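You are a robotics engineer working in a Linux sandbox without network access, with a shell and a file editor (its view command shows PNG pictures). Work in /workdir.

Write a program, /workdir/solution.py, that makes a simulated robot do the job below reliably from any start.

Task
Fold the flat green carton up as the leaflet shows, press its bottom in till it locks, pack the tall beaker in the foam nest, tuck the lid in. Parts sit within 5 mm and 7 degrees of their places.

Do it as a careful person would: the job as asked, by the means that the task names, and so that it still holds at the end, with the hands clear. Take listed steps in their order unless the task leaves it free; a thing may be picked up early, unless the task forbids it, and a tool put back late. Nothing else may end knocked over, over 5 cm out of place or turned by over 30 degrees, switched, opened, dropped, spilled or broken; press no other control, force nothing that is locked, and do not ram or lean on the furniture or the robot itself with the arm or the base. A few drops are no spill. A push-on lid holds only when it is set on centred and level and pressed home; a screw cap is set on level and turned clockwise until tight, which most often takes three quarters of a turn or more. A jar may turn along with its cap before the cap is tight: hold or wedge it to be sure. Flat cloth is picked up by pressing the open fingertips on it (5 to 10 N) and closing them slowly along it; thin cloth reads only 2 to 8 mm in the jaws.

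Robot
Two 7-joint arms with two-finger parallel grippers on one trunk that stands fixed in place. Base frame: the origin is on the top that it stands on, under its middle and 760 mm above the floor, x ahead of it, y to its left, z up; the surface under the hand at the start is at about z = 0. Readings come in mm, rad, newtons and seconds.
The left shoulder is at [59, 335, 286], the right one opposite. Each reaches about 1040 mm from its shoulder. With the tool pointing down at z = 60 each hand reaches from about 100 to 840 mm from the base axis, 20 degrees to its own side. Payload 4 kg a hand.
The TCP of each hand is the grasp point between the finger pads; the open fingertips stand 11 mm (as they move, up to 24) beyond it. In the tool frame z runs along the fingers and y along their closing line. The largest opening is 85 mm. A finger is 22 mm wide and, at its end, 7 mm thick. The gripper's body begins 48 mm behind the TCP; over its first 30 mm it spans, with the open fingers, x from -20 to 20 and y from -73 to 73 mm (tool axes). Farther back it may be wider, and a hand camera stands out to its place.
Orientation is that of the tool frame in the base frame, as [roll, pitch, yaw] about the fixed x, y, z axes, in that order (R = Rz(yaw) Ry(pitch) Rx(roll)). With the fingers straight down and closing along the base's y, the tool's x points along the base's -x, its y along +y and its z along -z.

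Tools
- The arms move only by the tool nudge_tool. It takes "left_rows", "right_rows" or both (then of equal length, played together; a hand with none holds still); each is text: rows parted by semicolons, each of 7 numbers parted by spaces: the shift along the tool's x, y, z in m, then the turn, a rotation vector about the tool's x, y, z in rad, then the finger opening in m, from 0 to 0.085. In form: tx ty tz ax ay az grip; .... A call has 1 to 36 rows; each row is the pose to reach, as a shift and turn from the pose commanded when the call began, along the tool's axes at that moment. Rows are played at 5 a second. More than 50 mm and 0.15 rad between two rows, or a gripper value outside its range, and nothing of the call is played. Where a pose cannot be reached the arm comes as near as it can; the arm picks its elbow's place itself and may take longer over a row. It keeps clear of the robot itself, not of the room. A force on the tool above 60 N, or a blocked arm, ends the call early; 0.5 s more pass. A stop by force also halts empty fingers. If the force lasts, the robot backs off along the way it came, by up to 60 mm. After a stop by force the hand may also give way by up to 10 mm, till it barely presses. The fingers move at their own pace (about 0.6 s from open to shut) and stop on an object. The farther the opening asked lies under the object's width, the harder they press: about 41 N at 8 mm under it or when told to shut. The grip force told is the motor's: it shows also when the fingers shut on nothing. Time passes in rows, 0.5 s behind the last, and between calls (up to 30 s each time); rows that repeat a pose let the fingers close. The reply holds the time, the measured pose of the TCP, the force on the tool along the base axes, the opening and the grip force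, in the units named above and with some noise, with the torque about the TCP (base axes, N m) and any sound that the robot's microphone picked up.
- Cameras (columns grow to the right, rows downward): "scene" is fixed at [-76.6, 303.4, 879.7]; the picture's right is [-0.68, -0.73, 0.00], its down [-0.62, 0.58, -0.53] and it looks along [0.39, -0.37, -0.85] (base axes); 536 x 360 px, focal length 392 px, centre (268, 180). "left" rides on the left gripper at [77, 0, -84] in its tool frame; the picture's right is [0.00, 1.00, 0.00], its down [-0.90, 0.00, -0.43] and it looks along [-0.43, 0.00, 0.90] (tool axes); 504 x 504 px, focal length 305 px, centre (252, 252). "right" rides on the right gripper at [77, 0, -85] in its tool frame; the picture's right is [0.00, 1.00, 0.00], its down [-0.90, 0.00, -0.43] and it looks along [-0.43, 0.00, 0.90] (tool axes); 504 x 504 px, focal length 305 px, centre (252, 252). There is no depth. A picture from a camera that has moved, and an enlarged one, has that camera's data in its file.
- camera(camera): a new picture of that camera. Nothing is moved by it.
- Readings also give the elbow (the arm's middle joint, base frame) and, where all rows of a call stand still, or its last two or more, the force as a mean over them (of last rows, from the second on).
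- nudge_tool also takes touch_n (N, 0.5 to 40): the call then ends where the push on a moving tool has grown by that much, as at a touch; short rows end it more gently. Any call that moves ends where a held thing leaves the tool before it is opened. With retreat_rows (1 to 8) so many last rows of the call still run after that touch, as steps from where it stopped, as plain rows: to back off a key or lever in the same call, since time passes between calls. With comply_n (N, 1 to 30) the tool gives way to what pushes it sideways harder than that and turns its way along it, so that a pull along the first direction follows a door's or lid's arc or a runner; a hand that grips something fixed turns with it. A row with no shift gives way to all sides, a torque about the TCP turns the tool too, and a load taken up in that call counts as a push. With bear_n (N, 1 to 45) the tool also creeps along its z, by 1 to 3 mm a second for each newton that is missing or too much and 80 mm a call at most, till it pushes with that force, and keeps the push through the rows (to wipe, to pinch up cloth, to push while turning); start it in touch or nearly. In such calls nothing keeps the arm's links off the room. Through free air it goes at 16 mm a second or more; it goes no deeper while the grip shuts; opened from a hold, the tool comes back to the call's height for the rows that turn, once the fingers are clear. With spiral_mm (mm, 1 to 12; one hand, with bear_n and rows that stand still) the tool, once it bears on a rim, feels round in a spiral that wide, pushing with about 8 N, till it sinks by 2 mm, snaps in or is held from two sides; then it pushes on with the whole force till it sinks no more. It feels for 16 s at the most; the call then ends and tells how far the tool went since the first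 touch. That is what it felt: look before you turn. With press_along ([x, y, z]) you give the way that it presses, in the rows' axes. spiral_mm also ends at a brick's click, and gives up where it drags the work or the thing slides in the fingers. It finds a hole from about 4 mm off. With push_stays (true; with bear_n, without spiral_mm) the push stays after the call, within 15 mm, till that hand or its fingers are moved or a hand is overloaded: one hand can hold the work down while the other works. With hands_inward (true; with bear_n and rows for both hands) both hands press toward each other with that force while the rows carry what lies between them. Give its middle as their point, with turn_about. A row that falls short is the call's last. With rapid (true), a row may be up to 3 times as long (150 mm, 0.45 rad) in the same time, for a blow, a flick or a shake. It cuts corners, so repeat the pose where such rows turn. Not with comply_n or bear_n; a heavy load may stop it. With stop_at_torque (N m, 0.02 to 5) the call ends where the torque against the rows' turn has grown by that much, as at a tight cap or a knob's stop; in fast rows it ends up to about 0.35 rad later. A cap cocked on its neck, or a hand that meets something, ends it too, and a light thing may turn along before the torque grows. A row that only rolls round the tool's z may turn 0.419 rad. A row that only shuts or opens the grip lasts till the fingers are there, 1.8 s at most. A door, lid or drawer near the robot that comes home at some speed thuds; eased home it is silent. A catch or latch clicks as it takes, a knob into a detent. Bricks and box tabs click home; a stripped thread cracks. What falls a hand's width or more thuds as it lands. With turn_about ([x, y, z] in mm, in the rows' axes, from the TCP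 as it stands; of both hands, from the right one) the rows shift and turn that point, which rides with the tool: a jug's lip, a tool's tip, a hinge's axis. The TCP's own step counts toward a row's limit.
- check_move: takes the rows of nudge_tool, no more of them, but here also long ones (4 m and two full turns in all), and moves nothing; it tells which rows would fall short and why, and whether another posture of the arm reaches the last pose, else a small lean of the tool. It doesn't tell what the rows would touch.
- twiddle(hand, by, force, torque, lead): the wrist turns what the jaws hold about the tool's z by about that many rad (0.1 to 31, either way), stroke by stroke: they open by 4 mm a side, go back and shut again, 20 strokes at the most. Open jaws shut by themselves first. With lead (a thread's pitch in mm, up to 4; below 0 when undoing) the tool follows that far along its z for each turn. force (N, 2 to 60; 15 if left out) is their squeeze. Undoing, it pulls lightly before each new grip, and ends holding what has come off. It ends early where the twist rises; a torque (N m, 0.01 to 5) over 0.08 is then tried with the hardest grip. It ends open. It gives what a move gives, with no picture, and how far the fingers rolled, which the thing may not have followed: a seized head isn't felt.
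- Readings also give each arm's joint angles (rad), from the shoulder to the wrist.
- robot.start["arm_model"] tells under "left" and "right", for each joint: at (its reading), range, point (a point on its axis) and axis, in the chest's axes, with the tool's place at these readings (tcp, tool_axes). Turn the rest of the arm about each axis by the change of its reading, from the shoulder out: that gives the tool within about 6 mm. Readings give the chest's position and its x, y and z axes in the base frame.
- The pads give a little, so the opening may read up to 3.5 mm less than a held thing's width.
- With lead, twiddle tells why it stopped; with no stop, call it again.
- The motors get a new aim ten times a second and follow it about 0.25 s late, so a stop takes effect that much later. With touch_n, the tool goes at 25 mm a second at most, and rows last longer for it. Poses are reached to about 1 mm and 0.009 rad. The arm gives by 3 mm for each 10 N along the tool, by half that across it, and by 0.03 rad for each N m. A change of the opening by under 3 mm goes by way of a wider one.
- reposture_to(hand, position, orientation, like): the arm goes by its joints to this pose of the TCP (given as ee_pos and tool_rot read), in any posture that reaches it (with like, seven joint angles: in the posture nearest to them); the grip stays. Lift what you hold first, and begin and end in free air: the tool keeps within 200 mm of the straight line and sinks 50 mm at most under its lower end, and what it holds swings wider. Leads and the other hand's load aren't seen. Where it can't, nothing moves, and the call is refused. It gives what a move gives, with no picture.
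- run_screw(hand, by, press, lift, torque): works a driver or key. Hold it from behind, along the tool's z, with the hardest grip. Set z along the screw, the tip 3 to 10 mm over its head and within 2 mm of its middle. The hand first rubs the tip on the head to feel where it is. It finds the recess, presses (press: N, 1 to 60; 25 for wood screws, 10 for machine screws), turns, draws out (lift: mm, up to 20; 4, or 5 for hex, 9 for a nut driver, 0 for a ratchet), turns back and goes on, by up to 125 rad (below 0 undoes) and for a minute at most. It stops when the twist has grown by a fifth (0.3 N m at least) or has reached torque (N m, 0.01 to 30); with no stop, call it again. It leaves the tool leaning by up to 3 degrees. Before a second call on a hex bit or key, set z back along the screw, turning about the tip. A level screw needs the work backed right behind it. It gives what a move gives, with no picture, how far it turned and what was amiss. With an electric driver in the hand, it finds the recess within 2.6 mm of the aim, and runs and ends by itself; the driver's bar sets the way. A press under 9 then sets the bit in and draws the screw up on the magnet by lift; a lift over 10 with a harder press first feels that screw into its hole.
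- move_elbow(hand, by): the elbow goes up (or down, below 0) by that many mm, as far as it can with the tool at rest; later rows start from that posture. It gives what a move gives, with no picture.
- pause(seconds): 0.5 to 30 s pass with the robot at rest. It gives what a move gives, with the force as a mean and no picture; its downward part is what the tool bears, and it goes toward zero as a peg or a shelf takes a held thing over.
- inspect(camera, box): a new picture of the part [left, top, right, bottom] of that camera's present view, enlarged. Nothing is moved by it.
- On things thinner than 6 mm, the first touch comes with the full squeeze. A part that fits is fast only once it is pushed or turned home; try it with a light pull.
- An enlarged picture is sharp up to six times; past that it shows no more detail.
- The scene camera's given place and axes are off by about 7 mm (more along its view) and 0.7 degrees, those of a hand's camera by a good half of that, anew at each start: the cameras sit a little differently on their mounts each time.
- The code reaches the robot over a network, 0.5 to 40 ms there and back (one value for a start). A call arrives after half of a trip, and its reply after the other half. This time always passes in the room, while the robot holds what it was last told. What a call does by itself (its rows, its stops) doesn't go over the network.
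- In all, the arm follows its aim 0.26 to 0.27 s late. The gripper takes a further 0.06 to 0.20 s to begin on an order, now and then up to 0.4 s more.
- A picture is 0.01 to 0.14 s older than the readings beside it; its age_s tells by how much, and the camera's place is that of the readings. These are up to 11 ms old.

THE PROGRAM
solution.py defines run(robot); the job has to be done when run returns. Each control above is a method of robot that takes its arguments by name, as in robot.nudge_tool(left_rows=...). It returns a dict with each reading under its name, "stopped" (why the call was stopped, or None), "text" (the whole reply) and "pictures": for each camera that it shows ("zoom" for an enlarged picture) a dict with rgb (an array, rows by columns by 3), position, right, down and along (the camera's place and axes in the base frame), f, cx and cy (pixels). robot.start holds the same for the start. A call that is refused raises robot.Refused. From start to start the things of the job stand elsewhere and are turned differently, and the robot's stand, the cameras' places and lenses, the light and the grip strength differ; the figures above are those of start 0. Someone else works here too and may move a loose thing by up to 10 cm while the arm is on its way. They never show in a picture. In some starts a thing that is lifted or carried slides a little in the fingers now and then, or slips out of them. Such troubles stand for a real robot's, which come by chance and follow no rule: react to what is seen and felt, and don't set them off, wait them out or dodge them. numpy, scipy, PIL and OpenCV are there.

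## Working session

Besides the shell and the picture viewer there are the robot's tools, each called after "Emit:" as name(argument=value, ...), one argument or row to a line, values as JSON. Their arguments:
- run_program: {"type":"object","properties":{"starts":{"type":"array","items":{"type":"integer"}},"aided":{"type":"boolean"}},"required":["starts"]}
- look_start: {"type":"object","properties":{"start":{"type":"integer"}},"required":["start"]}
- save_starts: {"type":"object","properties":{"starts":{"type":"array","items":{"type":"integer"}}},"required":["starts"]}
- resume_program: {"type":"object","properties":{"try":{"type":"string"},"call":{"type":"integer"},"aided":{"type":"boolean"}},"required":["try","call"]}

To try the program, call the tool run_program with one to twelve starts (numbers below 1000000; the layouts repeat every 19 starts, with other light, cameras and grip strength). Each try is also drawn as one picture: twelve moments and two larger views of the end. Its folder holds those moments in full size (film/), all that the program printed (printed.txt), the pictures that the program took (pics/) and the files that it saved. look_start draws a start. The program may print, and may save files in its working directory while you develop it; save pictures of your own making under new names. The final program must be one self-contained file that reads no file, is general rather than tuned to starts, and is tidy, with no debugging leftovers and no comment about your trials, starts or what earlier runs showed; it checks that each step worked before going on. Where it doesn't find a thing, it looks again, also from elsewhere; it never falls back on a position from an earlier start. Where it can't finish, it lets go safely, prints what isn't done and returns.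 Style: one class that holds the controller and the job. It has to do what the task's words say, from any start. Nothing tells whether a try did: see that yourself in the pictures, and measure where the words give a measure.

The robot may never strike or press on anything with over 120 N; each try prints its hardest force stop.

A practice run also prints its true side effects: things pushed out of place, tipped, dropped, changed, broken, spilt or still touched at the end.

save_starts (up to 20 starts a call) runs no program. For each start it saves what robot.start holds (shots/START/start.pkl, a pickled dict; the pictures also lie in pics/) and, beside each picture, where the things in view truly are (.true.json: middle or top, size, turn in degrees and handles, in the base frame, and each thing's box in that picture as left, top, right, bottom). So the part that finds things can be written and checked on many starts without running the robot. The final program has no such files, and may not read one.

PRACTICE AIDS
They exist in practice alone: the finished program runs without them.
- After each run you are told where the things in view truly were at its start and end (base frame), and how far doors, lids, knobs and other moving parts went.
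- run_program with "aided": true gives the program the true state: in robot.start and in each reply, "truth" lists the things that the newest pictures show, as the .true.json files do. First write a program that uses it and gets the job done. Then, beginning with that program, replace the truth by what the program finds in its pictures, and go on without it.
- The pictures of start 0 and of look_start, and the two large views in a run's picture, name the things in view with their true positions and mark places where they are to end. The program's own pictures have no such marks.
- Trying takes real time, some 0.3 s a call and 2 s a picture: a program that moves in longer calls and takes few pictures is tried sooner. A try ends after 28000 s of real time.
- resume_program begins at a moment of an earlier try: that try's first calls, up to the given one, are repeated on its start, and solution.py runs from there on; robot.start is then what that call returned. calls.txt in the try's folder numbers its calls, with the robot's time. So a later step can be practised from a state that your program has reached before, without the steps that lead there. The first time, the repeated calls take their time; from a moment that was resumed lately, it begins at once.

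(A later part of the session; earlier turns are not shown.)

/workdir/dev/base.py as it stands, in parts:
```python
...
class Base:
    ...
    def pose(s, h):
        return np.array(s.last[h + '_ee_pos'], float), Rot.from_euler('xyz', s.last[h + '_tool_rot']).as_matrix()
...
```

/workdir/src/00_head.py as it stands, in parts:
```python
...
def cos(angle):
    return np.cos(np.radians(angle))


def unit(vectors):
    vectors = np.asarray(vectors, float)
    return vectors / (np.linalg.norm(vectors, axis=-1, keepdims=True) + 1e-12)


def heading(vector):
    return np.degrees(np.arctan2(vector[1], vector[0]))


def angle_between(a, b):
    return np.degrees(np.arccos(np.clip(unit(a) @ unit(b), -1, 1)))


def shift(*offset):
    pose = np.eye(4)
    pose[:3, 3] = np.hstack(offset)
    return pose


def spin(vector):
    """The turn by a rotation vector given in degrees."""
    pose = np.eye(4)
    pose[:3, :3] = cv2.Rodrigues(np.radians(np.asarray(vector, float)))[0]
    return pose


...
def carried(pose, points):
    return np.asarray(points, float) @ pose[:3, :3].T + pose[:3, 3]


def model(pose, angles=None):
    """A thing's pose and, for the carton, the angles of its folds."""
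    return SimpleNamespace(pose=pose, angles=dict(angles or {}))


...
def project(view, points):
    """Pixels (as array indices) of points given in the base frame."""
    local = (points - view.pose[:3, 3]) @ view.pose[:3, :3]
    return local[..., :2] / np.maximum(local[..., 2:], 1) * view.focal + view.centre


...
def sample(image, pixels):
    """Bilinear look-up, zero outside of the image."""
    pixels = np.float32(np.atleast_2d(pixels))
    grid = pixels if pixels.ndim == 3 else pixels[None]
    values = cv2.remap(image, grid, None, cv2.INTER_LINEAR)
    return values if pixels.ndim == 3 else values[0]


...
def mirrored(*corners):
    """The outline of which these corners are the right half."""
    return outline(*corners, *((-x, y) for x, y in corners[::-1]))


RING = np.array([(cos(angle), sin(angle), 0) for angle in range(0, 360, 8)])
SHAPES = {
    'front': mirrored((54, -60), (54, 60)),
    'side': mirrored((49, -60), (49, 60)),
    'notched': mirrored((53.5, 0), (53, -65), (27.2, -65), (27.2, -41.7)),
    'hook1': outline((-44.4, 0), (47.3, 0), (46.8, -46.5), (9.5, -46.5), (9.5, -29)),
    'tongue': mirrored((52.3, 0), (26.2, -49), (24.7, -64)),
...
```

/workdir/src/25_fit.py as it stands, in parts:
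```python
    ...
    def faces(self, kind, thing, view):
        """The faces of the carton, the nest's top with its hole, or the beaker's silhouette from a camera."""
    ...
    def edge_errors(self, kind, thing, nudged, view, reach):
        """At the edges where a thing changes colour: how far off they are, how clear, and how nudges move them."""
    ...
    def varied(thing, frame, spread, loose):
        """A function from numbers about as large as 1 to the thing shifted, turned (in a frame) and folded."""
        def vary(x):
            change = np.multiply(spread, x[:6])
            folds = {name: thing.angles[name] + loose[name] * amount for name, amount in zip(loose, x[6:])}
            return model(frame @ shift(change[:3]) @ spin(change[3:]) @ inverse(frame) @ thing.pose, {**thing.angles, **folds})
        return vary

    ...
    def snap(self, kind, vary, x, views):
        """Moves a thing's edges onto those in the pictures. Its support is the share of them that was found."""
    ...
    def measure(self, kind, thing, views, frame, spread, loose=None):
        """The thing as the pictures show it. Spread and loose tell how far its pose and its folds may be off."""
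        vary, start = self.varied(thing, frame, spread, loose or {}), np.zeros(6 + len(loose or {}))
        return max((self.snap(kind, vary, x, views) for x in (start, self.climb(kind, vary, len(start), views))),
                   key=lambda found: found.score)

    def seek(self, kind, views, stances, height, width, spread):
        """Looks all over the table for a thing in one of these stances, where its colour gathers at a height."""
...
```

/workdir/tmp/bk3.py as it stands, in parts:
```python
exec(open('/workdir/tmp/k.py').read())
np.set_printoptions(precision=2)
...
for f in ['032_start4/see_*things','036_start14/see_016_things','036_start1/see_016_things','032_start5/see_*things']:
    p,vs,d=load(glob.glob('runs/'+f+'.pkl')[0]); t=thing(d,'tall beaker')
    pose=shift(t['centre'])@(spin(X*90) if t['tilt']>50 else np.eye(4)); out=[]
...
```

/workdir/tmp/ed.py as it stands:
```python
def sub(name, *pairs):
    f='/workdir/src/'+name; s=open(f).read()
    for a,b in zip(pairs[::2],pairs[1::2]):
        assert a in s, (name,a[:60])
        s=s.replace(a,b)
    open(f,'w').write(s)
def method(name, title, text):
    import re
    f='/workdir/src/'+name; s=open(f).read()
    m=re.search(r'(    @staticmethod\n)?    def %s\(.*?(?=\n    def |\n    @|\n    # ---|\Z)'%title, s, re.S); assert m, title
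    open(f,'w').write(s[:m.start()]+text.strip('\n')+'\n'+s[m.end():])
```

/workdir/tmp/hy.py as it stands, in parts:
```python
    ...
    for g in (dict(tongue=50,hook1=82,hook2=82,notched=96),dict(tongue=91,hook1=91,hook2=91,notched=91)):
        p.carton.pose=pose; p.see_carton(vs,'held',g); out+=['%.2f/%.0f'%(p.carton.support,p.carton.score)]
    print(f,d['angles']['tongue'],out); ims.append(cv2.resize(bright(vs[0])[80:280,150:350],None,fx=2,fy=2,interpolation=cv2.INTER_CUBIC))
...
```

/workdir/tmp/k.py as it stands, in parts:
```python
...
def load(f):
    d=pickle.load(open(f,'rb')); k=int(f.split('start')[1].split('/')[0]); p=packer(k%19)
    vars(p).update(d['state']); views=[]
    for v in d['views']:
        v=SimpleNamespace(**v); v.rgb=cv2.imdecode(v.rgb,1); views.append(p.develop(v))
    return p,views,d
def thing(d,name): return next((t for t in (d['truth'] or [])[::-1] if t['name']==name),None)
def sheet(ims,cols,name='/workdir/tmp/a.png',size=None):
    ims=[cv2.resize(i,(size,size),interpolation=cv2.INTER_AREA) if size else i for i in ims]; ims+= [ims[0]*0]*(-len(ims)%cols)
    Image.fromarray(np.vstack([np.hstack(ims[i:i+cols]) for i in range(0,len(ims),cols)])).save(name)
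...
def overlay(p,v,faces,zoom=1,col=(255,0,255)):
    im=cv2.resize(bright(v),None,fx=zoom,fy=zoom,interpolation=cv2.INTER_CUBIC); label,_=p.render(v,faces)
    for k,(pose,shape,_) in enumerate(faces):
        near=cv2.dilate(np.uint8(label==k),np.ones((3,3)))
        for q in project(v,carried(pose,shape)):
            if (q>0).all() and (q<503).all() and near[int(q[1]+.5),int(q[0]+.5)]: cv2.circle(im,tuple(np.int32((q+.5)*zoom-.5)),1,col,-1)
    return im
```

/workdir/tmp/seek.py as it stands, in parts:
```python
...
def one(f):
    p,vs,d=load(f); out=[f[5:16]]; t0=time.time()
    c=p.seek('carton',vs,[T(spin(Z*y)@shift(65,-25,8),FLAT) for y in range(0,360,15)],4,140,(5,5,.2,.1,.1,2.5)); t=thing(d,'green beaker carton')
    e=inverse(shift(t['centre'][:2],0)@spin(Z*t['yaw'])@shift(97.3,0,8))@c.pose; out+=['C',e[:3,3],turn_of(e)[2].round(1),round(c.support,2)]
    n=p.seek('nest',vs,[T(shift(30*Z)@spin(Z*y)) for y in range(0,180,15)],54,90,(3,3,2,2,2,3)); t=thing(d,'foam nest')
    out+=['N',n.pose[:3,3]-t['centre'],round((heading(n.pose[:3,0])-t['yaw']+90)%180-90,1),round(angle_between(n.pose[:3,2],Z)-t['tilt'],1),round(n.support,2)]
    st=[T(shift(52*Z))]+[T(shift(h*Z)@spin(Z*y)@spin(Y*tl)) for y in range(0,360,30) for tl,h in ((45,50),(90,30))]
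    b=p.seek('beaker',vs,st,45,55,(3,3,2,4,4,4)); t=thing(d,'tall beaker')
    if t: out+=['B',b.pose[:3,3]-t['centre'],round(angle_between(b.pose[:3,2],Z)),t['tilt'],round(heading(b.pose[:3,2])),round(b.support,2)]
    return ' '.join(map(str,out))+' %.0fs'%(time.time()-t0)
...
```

```bash
cd /workdir && python3 - <<'E'
exec(open('/workdir/tmp/ed.py').read())
method('27_see.py','find_beaker','''
    def find_beaker(self, views):
        stances = [model(shift(height * Z) @ spin(Z * yaw) @ spin(Y * tilt))
                   for yaw in range(0, 360, 30) for tilt, height in ((45, 50), (90, 30))]
        return self.mouth_first(self.seek('beaker', views, stances + [model(shift(52 * Z))], 45, 55, (3, 3, 2, 4, 4, 4)), views)

    @staticmethod
    def mouth_first(beaker, views):
        """Turns the beaker's z axis to its mouth: the other end shows an unglazed ring."""
        vote = 2 * beaker.pose[2, 2] ** 3
        for view in views:
            facing = unit((view.pose - beaker.pose)[:3, 3]) @ beaker.pose[:3, 2]
            pixels = project(view, carried(beaker.pose, np.arange(18, 28)[:, None, None] * RING + np.sign(facing) * 46 * Z))
            if sample(view.clear, pixels).min() > 0.99:
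                vote += facing * np.clip(np.median(sample(view.green, pixels).min(0)) / 0.1 - 1, -1, 1)
        beaker.pose = beaker.pose @ spin(X * 180 * (vote < 0))
        return beaker
''')
open('/workdir/src/27_see.py','a').write('''
    def see_nest(self, views, held=False, packed=False):
        if packed:
            return
        frame, spread = (self.aim['left'], (2, 1, 2, 1.5, 3, 1.5)) if held else (self.nest, (4, 4, 0.7, 0.7, 0.7, 3))
        self.found = self.measure('nest', model(self.nest), views, frame, spread)
        self.nest = self.found.pose

    def see_beaker(self, views, held=False, packed=False):
        if packed:
            return
        loose = 1 if self.beaker[2, 2] > cos(8) else 3
        frame, spread = (self.aim['left'], (2, 0.7, 2, 1, 3, 1)) if held else (shift(self.beaker[:3, 3]), (4, 4, 1, *[loose] * 3))
        self.found = self.measure('beaker', model(self.beaker), views, frame, spread)
        self.beaker = self.found.pose
''')
E
cat > tmp/tn.py <<'E'
exec(open('/workdir/tmp/k.py').read())
import re
ims=[]
for f in sorted(glob.glob(sys.argv[1]+'/see_*nest.pkl')+glob.glob(sys.argv[1]+'/see_*beaker.pkl')):
    p,vs,d=load(f); k=d['kind']; t=thing(d,'foam nest' if k=='nest' else 'tall beaker')
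    if d['kw'].get('packed') or not t: continue
    prior=getattr(p,k); getattr(p,'see_'+k)(vs,**d['kw']); q=getattr(p,k)
    o=' '.join(map(str,[f[6:].replace('see_','').replace('_start','s')[:-4],'H'*len(d['kw']),(prior[:3,3]-t['centre']).round(),q[:3,3]-t['centre'],round((heading(q[:3,0])-t['yaw']+90)%180-90,1) if k=='nest' else '',round(angle_between(q[:3,2],Z),1),t['tilt'],'%.2f/%.0f'%(p.found.support,p.found.score)]))
    print(re.sub(' +',' ',o)); 
    if d['kw']: ims.append(overlay(p,vs[0],p.faces(k,model(q),vs[0])))
sheet(ims[:6],3)
E
python3 tmp/tn.py 'runs/03[26]*'
```

```text
32s0/102_nest [0. 0. 0.] [ 0.1 1.3 -1.2] -0.2 0.6 0 0.96/109
32s0/111_nest H [-1. 2. 0.] [-1.1 1.3 0.1] -0.2 0.8 0 0.55/18
32s0/125_beaker [0. 0. 0.] [-0.1 0.6 -0.3] 0.2 0 0.69/24
32s0/134_beaker H [-2. -2. 1.] [-1.2 0.3 -0.1] 1.6 0 0.29/3
36s1/119_nest [0. 0. 0.] [-0.8 0.3 -1.1] 0.0 0.5 0 0.96/108
36s1/128_nest H [ 0. 1. -1.] [-0.7 0.3 -0.8] -0.5 0.8 0 0.55/17
36s1/143_beaker [0. 0. 0.] [ 0.3 -1.3 0.4] 0.5 0 0.56/15
36s1/152_beaker H [ 1. -0. 0.] [-0.6 -0.6 -0.3] 1.0 1 0.71/18
36s14/107_nest [0. 0. 0.] [ 0.1 -0.5 -1. ] 0.3 0.5 0 0.87/83
36s14/117_nest H [2. 1. 0.] [ 0.6 0.3 -0.5] -0.5 1.4 0 0.58/19
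36s14/131_beaker [0. 0. 0.] [ 0.5 -0.7 0.6] 0.9 0 0.66/22
36s14/140_beaker H [ 1. 0. -1.] [ 0.1 -0.4 -0.3] 0.6 0 0.61/14
36s5/125_nest [0. 0. 0.] [-4.3 0.5 -0.2] 0.3 0.1 8 0.57/39
36s5/134_nest H [0. 2. 1.] [-0.9 1.9 1.2] -2.8 4.0 7 0.44/11
36s5/148_beaker [0. 0. 0.] [-0.1 0.1 -0.2] 0.2 0 0.56/16
36s5/157_beaker H [-1. -1. -0.] [-3.1 -1.7 -1.2] 2.2 0 0.47/7
```

View /workdir/tmp/a.png

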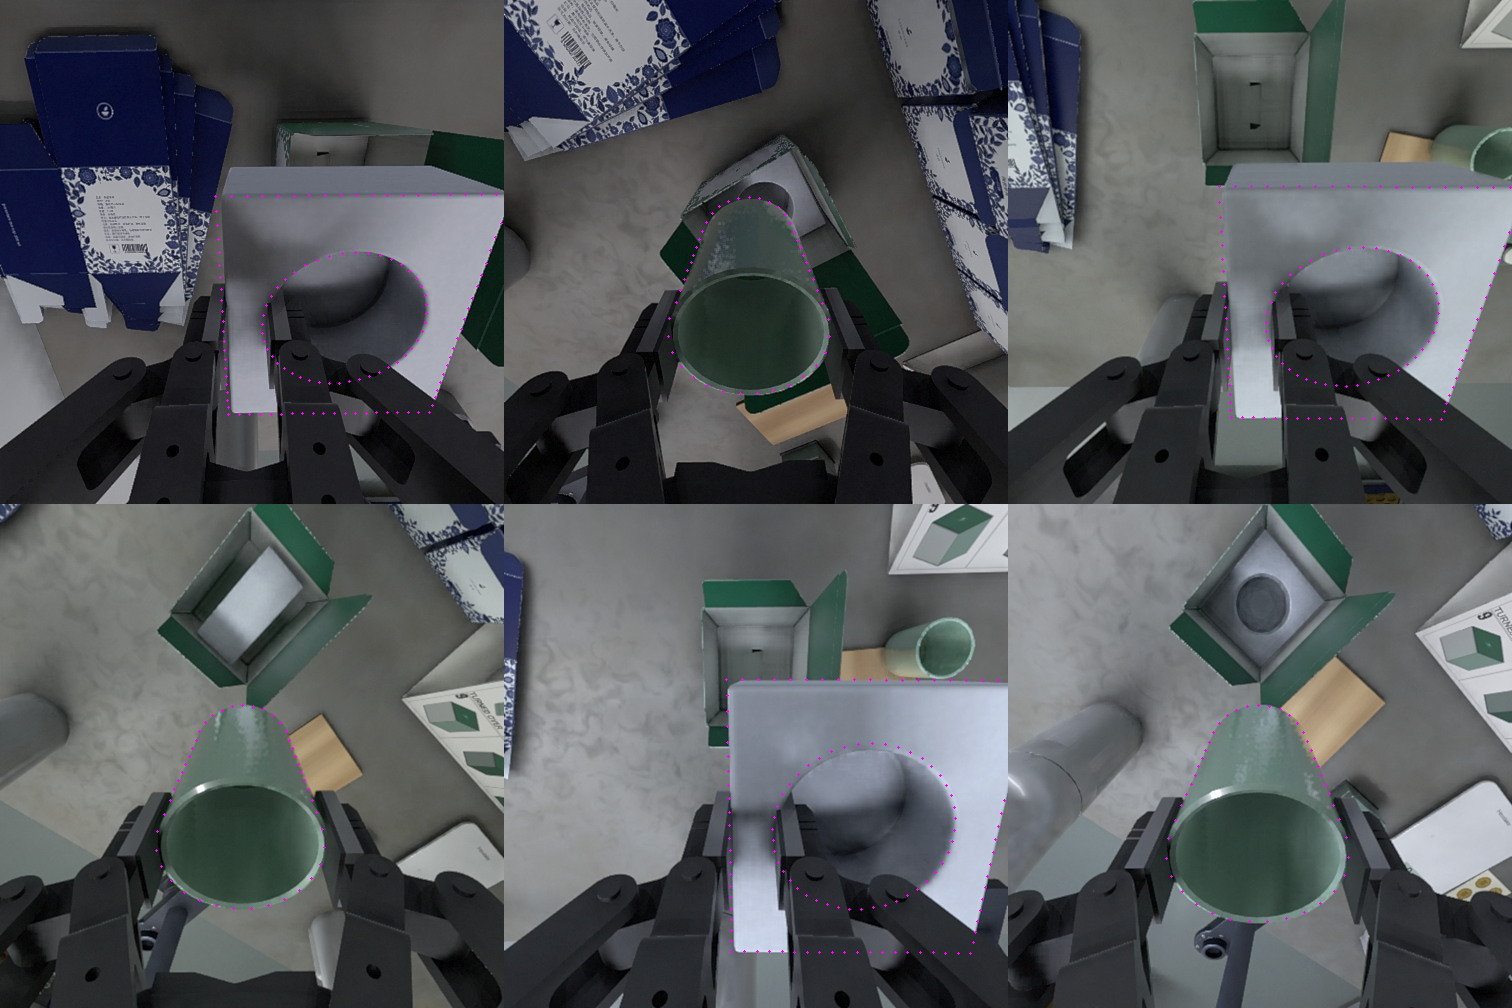

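```bash
cd /workdir && cat > tmp/nk.py <<'E'
exec(open('/workdir/tmp/k.py').read())
sets=[]
for f in glob.glob('runs/03[26]*/see_*nest.pkl')+glob.glob('runs/03[26]*/see_*things.pkl'):
    p,vs,d=load(f); t=thing(d,'foam nest')
    if d['kw'].get('packed') or not t or t['tilt']>1: continue
    sets.append((p,vs,shift(t['centre'])@spin(Z*t['yaw'])))
def prof(q):
    SHAPES['nest']=mirrored((q[0],-q[1]),(q[0],q[1])); SHAPES['hole']=RING*q[2]
def cost(q,show=False):
    prof(q); s=0
    for p,vs,pose in sets:
        pose=pose@shift(q[3]*Z)
        b=p.snap('nest',p.varied(model(pose),pose,(2,2,.15,.3,.3,1),{}),np.zeros(6),vs)
        e=[p.edge_errors('nest',b,[b],v,3) for v in vs]; o,c=np.concatenate([x[0] for x in e]),np.concatenate([x[1] for x in e])
        s+=(c/(1+(o/.7)**2)).sum()/len(o)
        if show: print((b.pose-pose)[:3,3],round(b.support,2),end=' ')
    return -s
q=np.array([51.5,46.5,31.5,0]); best=cost(q)
for st in (.6,.3):
  for i in range(4):
    for sg in (1,-1):
        while True:
            t=q.copy(); t[i]+=sg*st; c=cost(t)
            if c>=best: break
            best,q=c,t
print(q,best); cost(q,1)
E
time python3 tmp/nk.py
```

```text
[51.2 46.5 30.9 -1.2] -7.631918903293636
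[ 0.1 -0.3 -0. ] 0.95 [ 1.6 -0.4  0.1] 0.55 [-0.7 -0.4 -0. ] 0.53 [-0.9  0.3 -0. ] 0.96 [-1.4  0.1  0. ] 0.6 [-0.1  1.2 -0. ] 0.96 [-0.9  0.2  0. ] 0.99 [-0.8  0.1  0. ] 0.98 [-0.3 -0.2  0.1] 0.99 [ 0.9  1.  -0.1] 0.99 
real	0m10.802s
user	0m10.455s
sys	0m0.516s
```

```bash
cd /workdir && grep -hE "^ +(nest|beaker) " runs/036_start{5,14}/log.txt | sed -E 's/ +/ /g' | cut -c1-220; grep -hE -A14 "upright" runs/039_start0/log.txt | sed -E 's/ +/ /g' | cut -c1-150; python3 -c "
import pickle; s=pickle.load(open('/workdir/shots/0/start.pkl','rb')); print([k for k in s])"
```

```text
 nest False c139 t248 dust1=-17 dust2=-17 hook1=90 hook2=90 notched=90 tongue=90 tube=89 ([383.0, 166.0, 60.0], 179.0, 90) F [-0.3 0.5 -1.3] [ 0.5 -0.1 -0.3] op 16.3 85.0 ('nest', [381.0, 215.0, 146.0], 8)
 nest False c140 t250 dust1=-17 dust2=-17 hook1=90 hook2=90 notched=90 tongue=90 tube=89 ([381.0, 166.0, 60.0], 178.0, 90) F [-0.2 -0.2 -0.1] [0.2 1. 0.2] op 16.3 85.0 ('nest', [381.0, 216.0, 112.0], 7)
 beaker False c162 t284 dust1=-17 dust2=-17 hook2=90 lid=-6 notched=90 tongue=90 tube=89 ([381.0, 165.0, 60.0], 178.0, 90) F [-0.3 -0.5 -1.6] [ 0.4 -0.1 -0.1] op 56.7 85.0 ('beaker', [380.0, 215.0, 68.0], 0)
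 nest False c122 t222 dust1=-16 dust2=-16 hook1=90 hook2=90 notched=90 tongue=90 tube=89 ([335.0, 231.0, 60.0], 178.0, 90) F [-0.2 -0.1 -0.1] [0.8 0.4 0. ] op 16.1 84.9 ('nest', [334.0, 280.0, 146.0], 5)
 nest False c123 t224 dust1=-16 dust2=-16 hook1=90 hook2=90 notched=90 tongue=90 tube=89 ([335.0, 231.0, 60.0], 178.0, 90) F [-0.6 -0.3 0.7] [-0.3 0.2 0.4] op 16.1 84.9 ('nest', [334.0, 280.0, 112.0], 1)
 beaker False c145 t256 dust1=-16 dust2=-16 hook2=90 lid=-5 notched=90 tongue=90 tube=89 ([334.0, 231.0, 60.0], 178.0, 90) F [ 0.5 0.3 -1.2] [-0.2 0.1 0.5] op 57.1 84.9 ('beaker', [333.0, 282.0, 65.0], 0)
 upright c168 t293 dust1=53 dust2=52 tube=89 tuck=86 ([390.0, 163.0, 60.0], 179.0, 90) F [-0.1 -0.4 -0.2] [ 0.8 0. -1.2] op 36.0 84.8
 8/16/19.3 c169 t295 dust1=53 dust2=52 lid=-8 tube=89 tuck=98 ([391.0, 173.0, 62.0], 179.0, 91) F [ 0.1 0.2 -0. ] [ 0.4 -0.1 -0.3] op 19.3 84.8
 20/16/15.9 c170 t297 dust1=53 dust2=52 lid=-5 tube=89 tuck=130 ([391.0, 172.0, 60.0], 179.0, 90) F [ 0.1 -0.1 -0.1] [-0.3 -0. 0.3] op 15.9 84.8
 23/11/10.0 c171 t298 dust1=53 dust2=52 lid=-4 tube=89 tuck=154 ([391.0, 171.0, 60.0], 179.0, 90) F [-0. 0.2 0.4] [ 0.2 0.2 -0.4] op 10.0 84.8
 26/0/3.2 c172 t300 dust1=53 dust2=52 lid=5 tube=89 tuck=172 ([391.0, 166.0, 60.0], 179.0, 86) F [-0.3 0.1 5.2] [0.2 0.3 0. ] op 3.2 84.8
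 26/0/3.2 c173 t301 dust1=53 dust2=52 lid=5 tube=89 tuck=172 ([391.0, 166.0, 60.0], 179.0, 86) F [-0.8 0.2 4.6] [-0.1 -0.1 -0.1] op 3.2 84.8
 sq c173 t301 dust1=53 dust2=52 lid=5 tube=89 tuck=172 ([391.0, 166.0, 60.0], 179.0, 86) F [-0.8 0.2 4.6] [-0.1 -0.1 -0.1] op 3.2 84.8
 out c174 t303 dust1=53 dust2=52 lid=-6 tube=89 tuck=99 ([391.0, 169.0, 60.0], 179.0, 90) F [ 0.1 0.4 -0.2] [ 0.5 0.5 -0.4] op 49.9 84.8
close_lid call 174 t 302.9
 see standing [-1. 0. 6.] [0. 0. 0.] c177 t308 dust1=53 dust2=52 lid=-6 tube=89 tuck=99 ([391.0, 169.0, 60.0], 179.0, 90) F [-0.2 0.3 0.4] [0.1 0.3 0.
 lid c179 t315 dust1=78 dust2=79 lid=70 notched=90 tube=89 tuck=98 ([391.0, 169.0, 60.0], 179.0, 90) F [-0.5 -0.4 -0.2] [-0.5 -1.4 0.6] op 0.2 84.8
 shut False c180 t318 dust1=89 dust2=89 lid=89 notched=90 tube=89 tuck=97 ([391.0, 169.0, 60.0], 179.0, 90) F [-2. -0.4 3.8] [0.9 0. 0.2] op 0.2 84.8
 see standing [-0. 0. 0.] [0. 0. 0.] c184 t324 dust1=89 dust2=89 lid=89 tube=89 tuck=97 ([391.0, 169.0, 60.0], 179.0, 90) F [ 0.2 0.3 -0.1] [ 0.2 -0.1
 end nest beaker c184 t324 dust1=89 dust2=89 lid=89 tube=89 tuck=97 ([391.0, 169.0, 60.0], 179.0, 90) F [ 0.2 0.3 -0.1] [ 0.2 -0.1 -0.2] op 85.0 84.8 
['stopped', 'text', 't', 'left_ee_pos', 'left_tool_rot', 'left_wrist_force', 'left_moment', 'left_opening', 'left_finger_force', 'left_joint angles', 'left_elbow', 'right_ee_pos', 'right_tool_rot', 'right_wrist_force', 'right_moment', 'right_opening', 'right_finger_force', 'right_joint angles', 'right_elbow', 'chest position', 'chest axes', 'pictures', 'arm_model']
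```

```bash
cd /workdir && ls -la src && grep -n "'nest':\|'hole':\|'beaker': np" src/00_head.py && grep -n "24 \* Z\|24.2" src/25_fit.py && cat src/27_see.py | tail -50
```

```text
total 92
drwxr-xr-x 2 agent agent  4096 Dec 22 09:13 .
drwxr-xr-x 9 agent agent  4096 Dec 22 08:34 ..
-rw-r--r-- 1 agent agent  5826 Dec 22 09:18 00_head.py
-rw-r--r-- 1 agent agent 14344 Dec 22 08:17 10_motion.py
-rw-r--r-- 1 agent agent  8985 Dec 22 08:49 20_sight.py
-rw-r--r-- 1 agent agent  9522 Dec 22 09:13 25_fit.py
-rw-r--r-- 1 agent agent  3513 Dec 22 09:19 27_see.py
-rw-r--r-- 1 agent agent 24654 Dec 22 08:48 30_job.py
-rw-r--r-- 1 agent agent   188 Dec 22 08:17 40_run.py
167:    'nest': mirrored((51.5, -46.5), (51.5, 46.5)),
168:    'hole': RING * 31.5,
169:    'beaker': np.vstack([RING * radius + height * Z for radius, height in ((29, 46), (27.5, -36), (23, -46))])}
47:            return [(thing.pose @ shift(24 * Z), SHAPES['nest'], (1, 0)), (thing.pose @ shift(24.2 * Z), SHAPES['hole'], (0, 0))]

    def find_beaker(self, views):
        stances = [model(shift(height * Z) @ spin(Z * yaw) @ spin(Y * tilt))
                   for yaw in range(0, 360, 30) for tilt, height in ((45, 50), (90, 30))]
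        return self.mouth_first(self.seek('beaker', views, stances + [model(shift(52 * Z))], 45, 55, (3, 3, 2, 4, 4, 4)), views)

    @staticmethod
    def mouth_first(beaker, views):
        """Turns the beaker's z axis to its mouth: the other end shows an unglazed ring."""
        vote = 2 * beaker.pose[2, 2] ** 3
        for view in views:
            facing = unit((view.pose - beaker.pose)[:3, 3]) @ beaker.pose[:3, 2]
            pixels = project(view, carried(beaker.pose, np.arange(18, 28)[:, None, None] * RING + np.sign(facing) * 46 * Z))
            if sample(view.clear, pixels).min() > 0.99:
                vote += facing * np.clip(np.median(sample(view.green, pixels).min(0)) / 0.1 - 1, -1, 1)
        beaker.pose = beaker.pose @ spin(X * 180 * (vote < 0))
        return beaker

    def find_things(self, views):
        self.carton = self.find_carton(views)
        self.nest = self.find_nest(views).pose
        self.beaker = self.find_beaker(views).pose

    def see_carton(self, views, state, *guesses):
        """Measures the carton. Each guess is a set of folds that it may have by now."""
        pose, angles = self.carton.pose, self.carton.angles
        frame, spread, loose = {
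            'lying': (pose, (4, 4, 0.2, 0.1, 0.1, 2), dict(tube=0.3, notched=1, hook2=1, lid=1)),
            'lifted': (pose @ shift(-60 * Y), (2, 2, 2, 4, 2, 2), dict(tube=3, notched=4, lid=2, dust1=2, dust2=2, tuck=2)),
            'held': (pose @ shift(45, 15, 0), (3, 2, 1.5, 2, 2, 3),
                     dict(tube=2, notched=12, hook1=6, hook2=6, tongue=4, dust1=8, dust2=2, lid=2)),
            'standing': (pose @ shift(0, -60, -49), (3, 0.3, 4, 0.3, 2, 0.3),
                         dict(tube=0.5, dust1=7, dust2=7, lid=4, tuck=8))}[state]
        self.carton = max((self.measure('carton', model(pose, {**angles, **guess}), views, frame, spread, loose)
                           for guess in guesses or [{}]), key=lambda found: found.score)

    def see_nest(self, views, held=False, packed=False):
        if packed:
            return
        frame, spread = (self.aim['left'], (2, 1, 2, 1.5, 3, 1.5)) if held else (self.nest, (4, 4, 0.7, 0.7, 0.7, 3))
        self.found = self.measure('nest', model(self.nest), views, frame, spread)
        self.nest = self.found.pose

    def see_beaker(self, views, held=False, packed=False):
        if packed:
            return
        loose = 1 if self.beaker[2, 2] > cos(8) else 3
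        frame, spread = (self.aim['left'], (2, 0.7, 2, 1, 3, 1)) if held else (shift(self.beaker[:3, 3]), (4, 4, 1, *[loose] * 3))
        self.found = self.measure('beaker', model(self.beaker), views, frame, spread)
        self.beaker = self.found.pose
```

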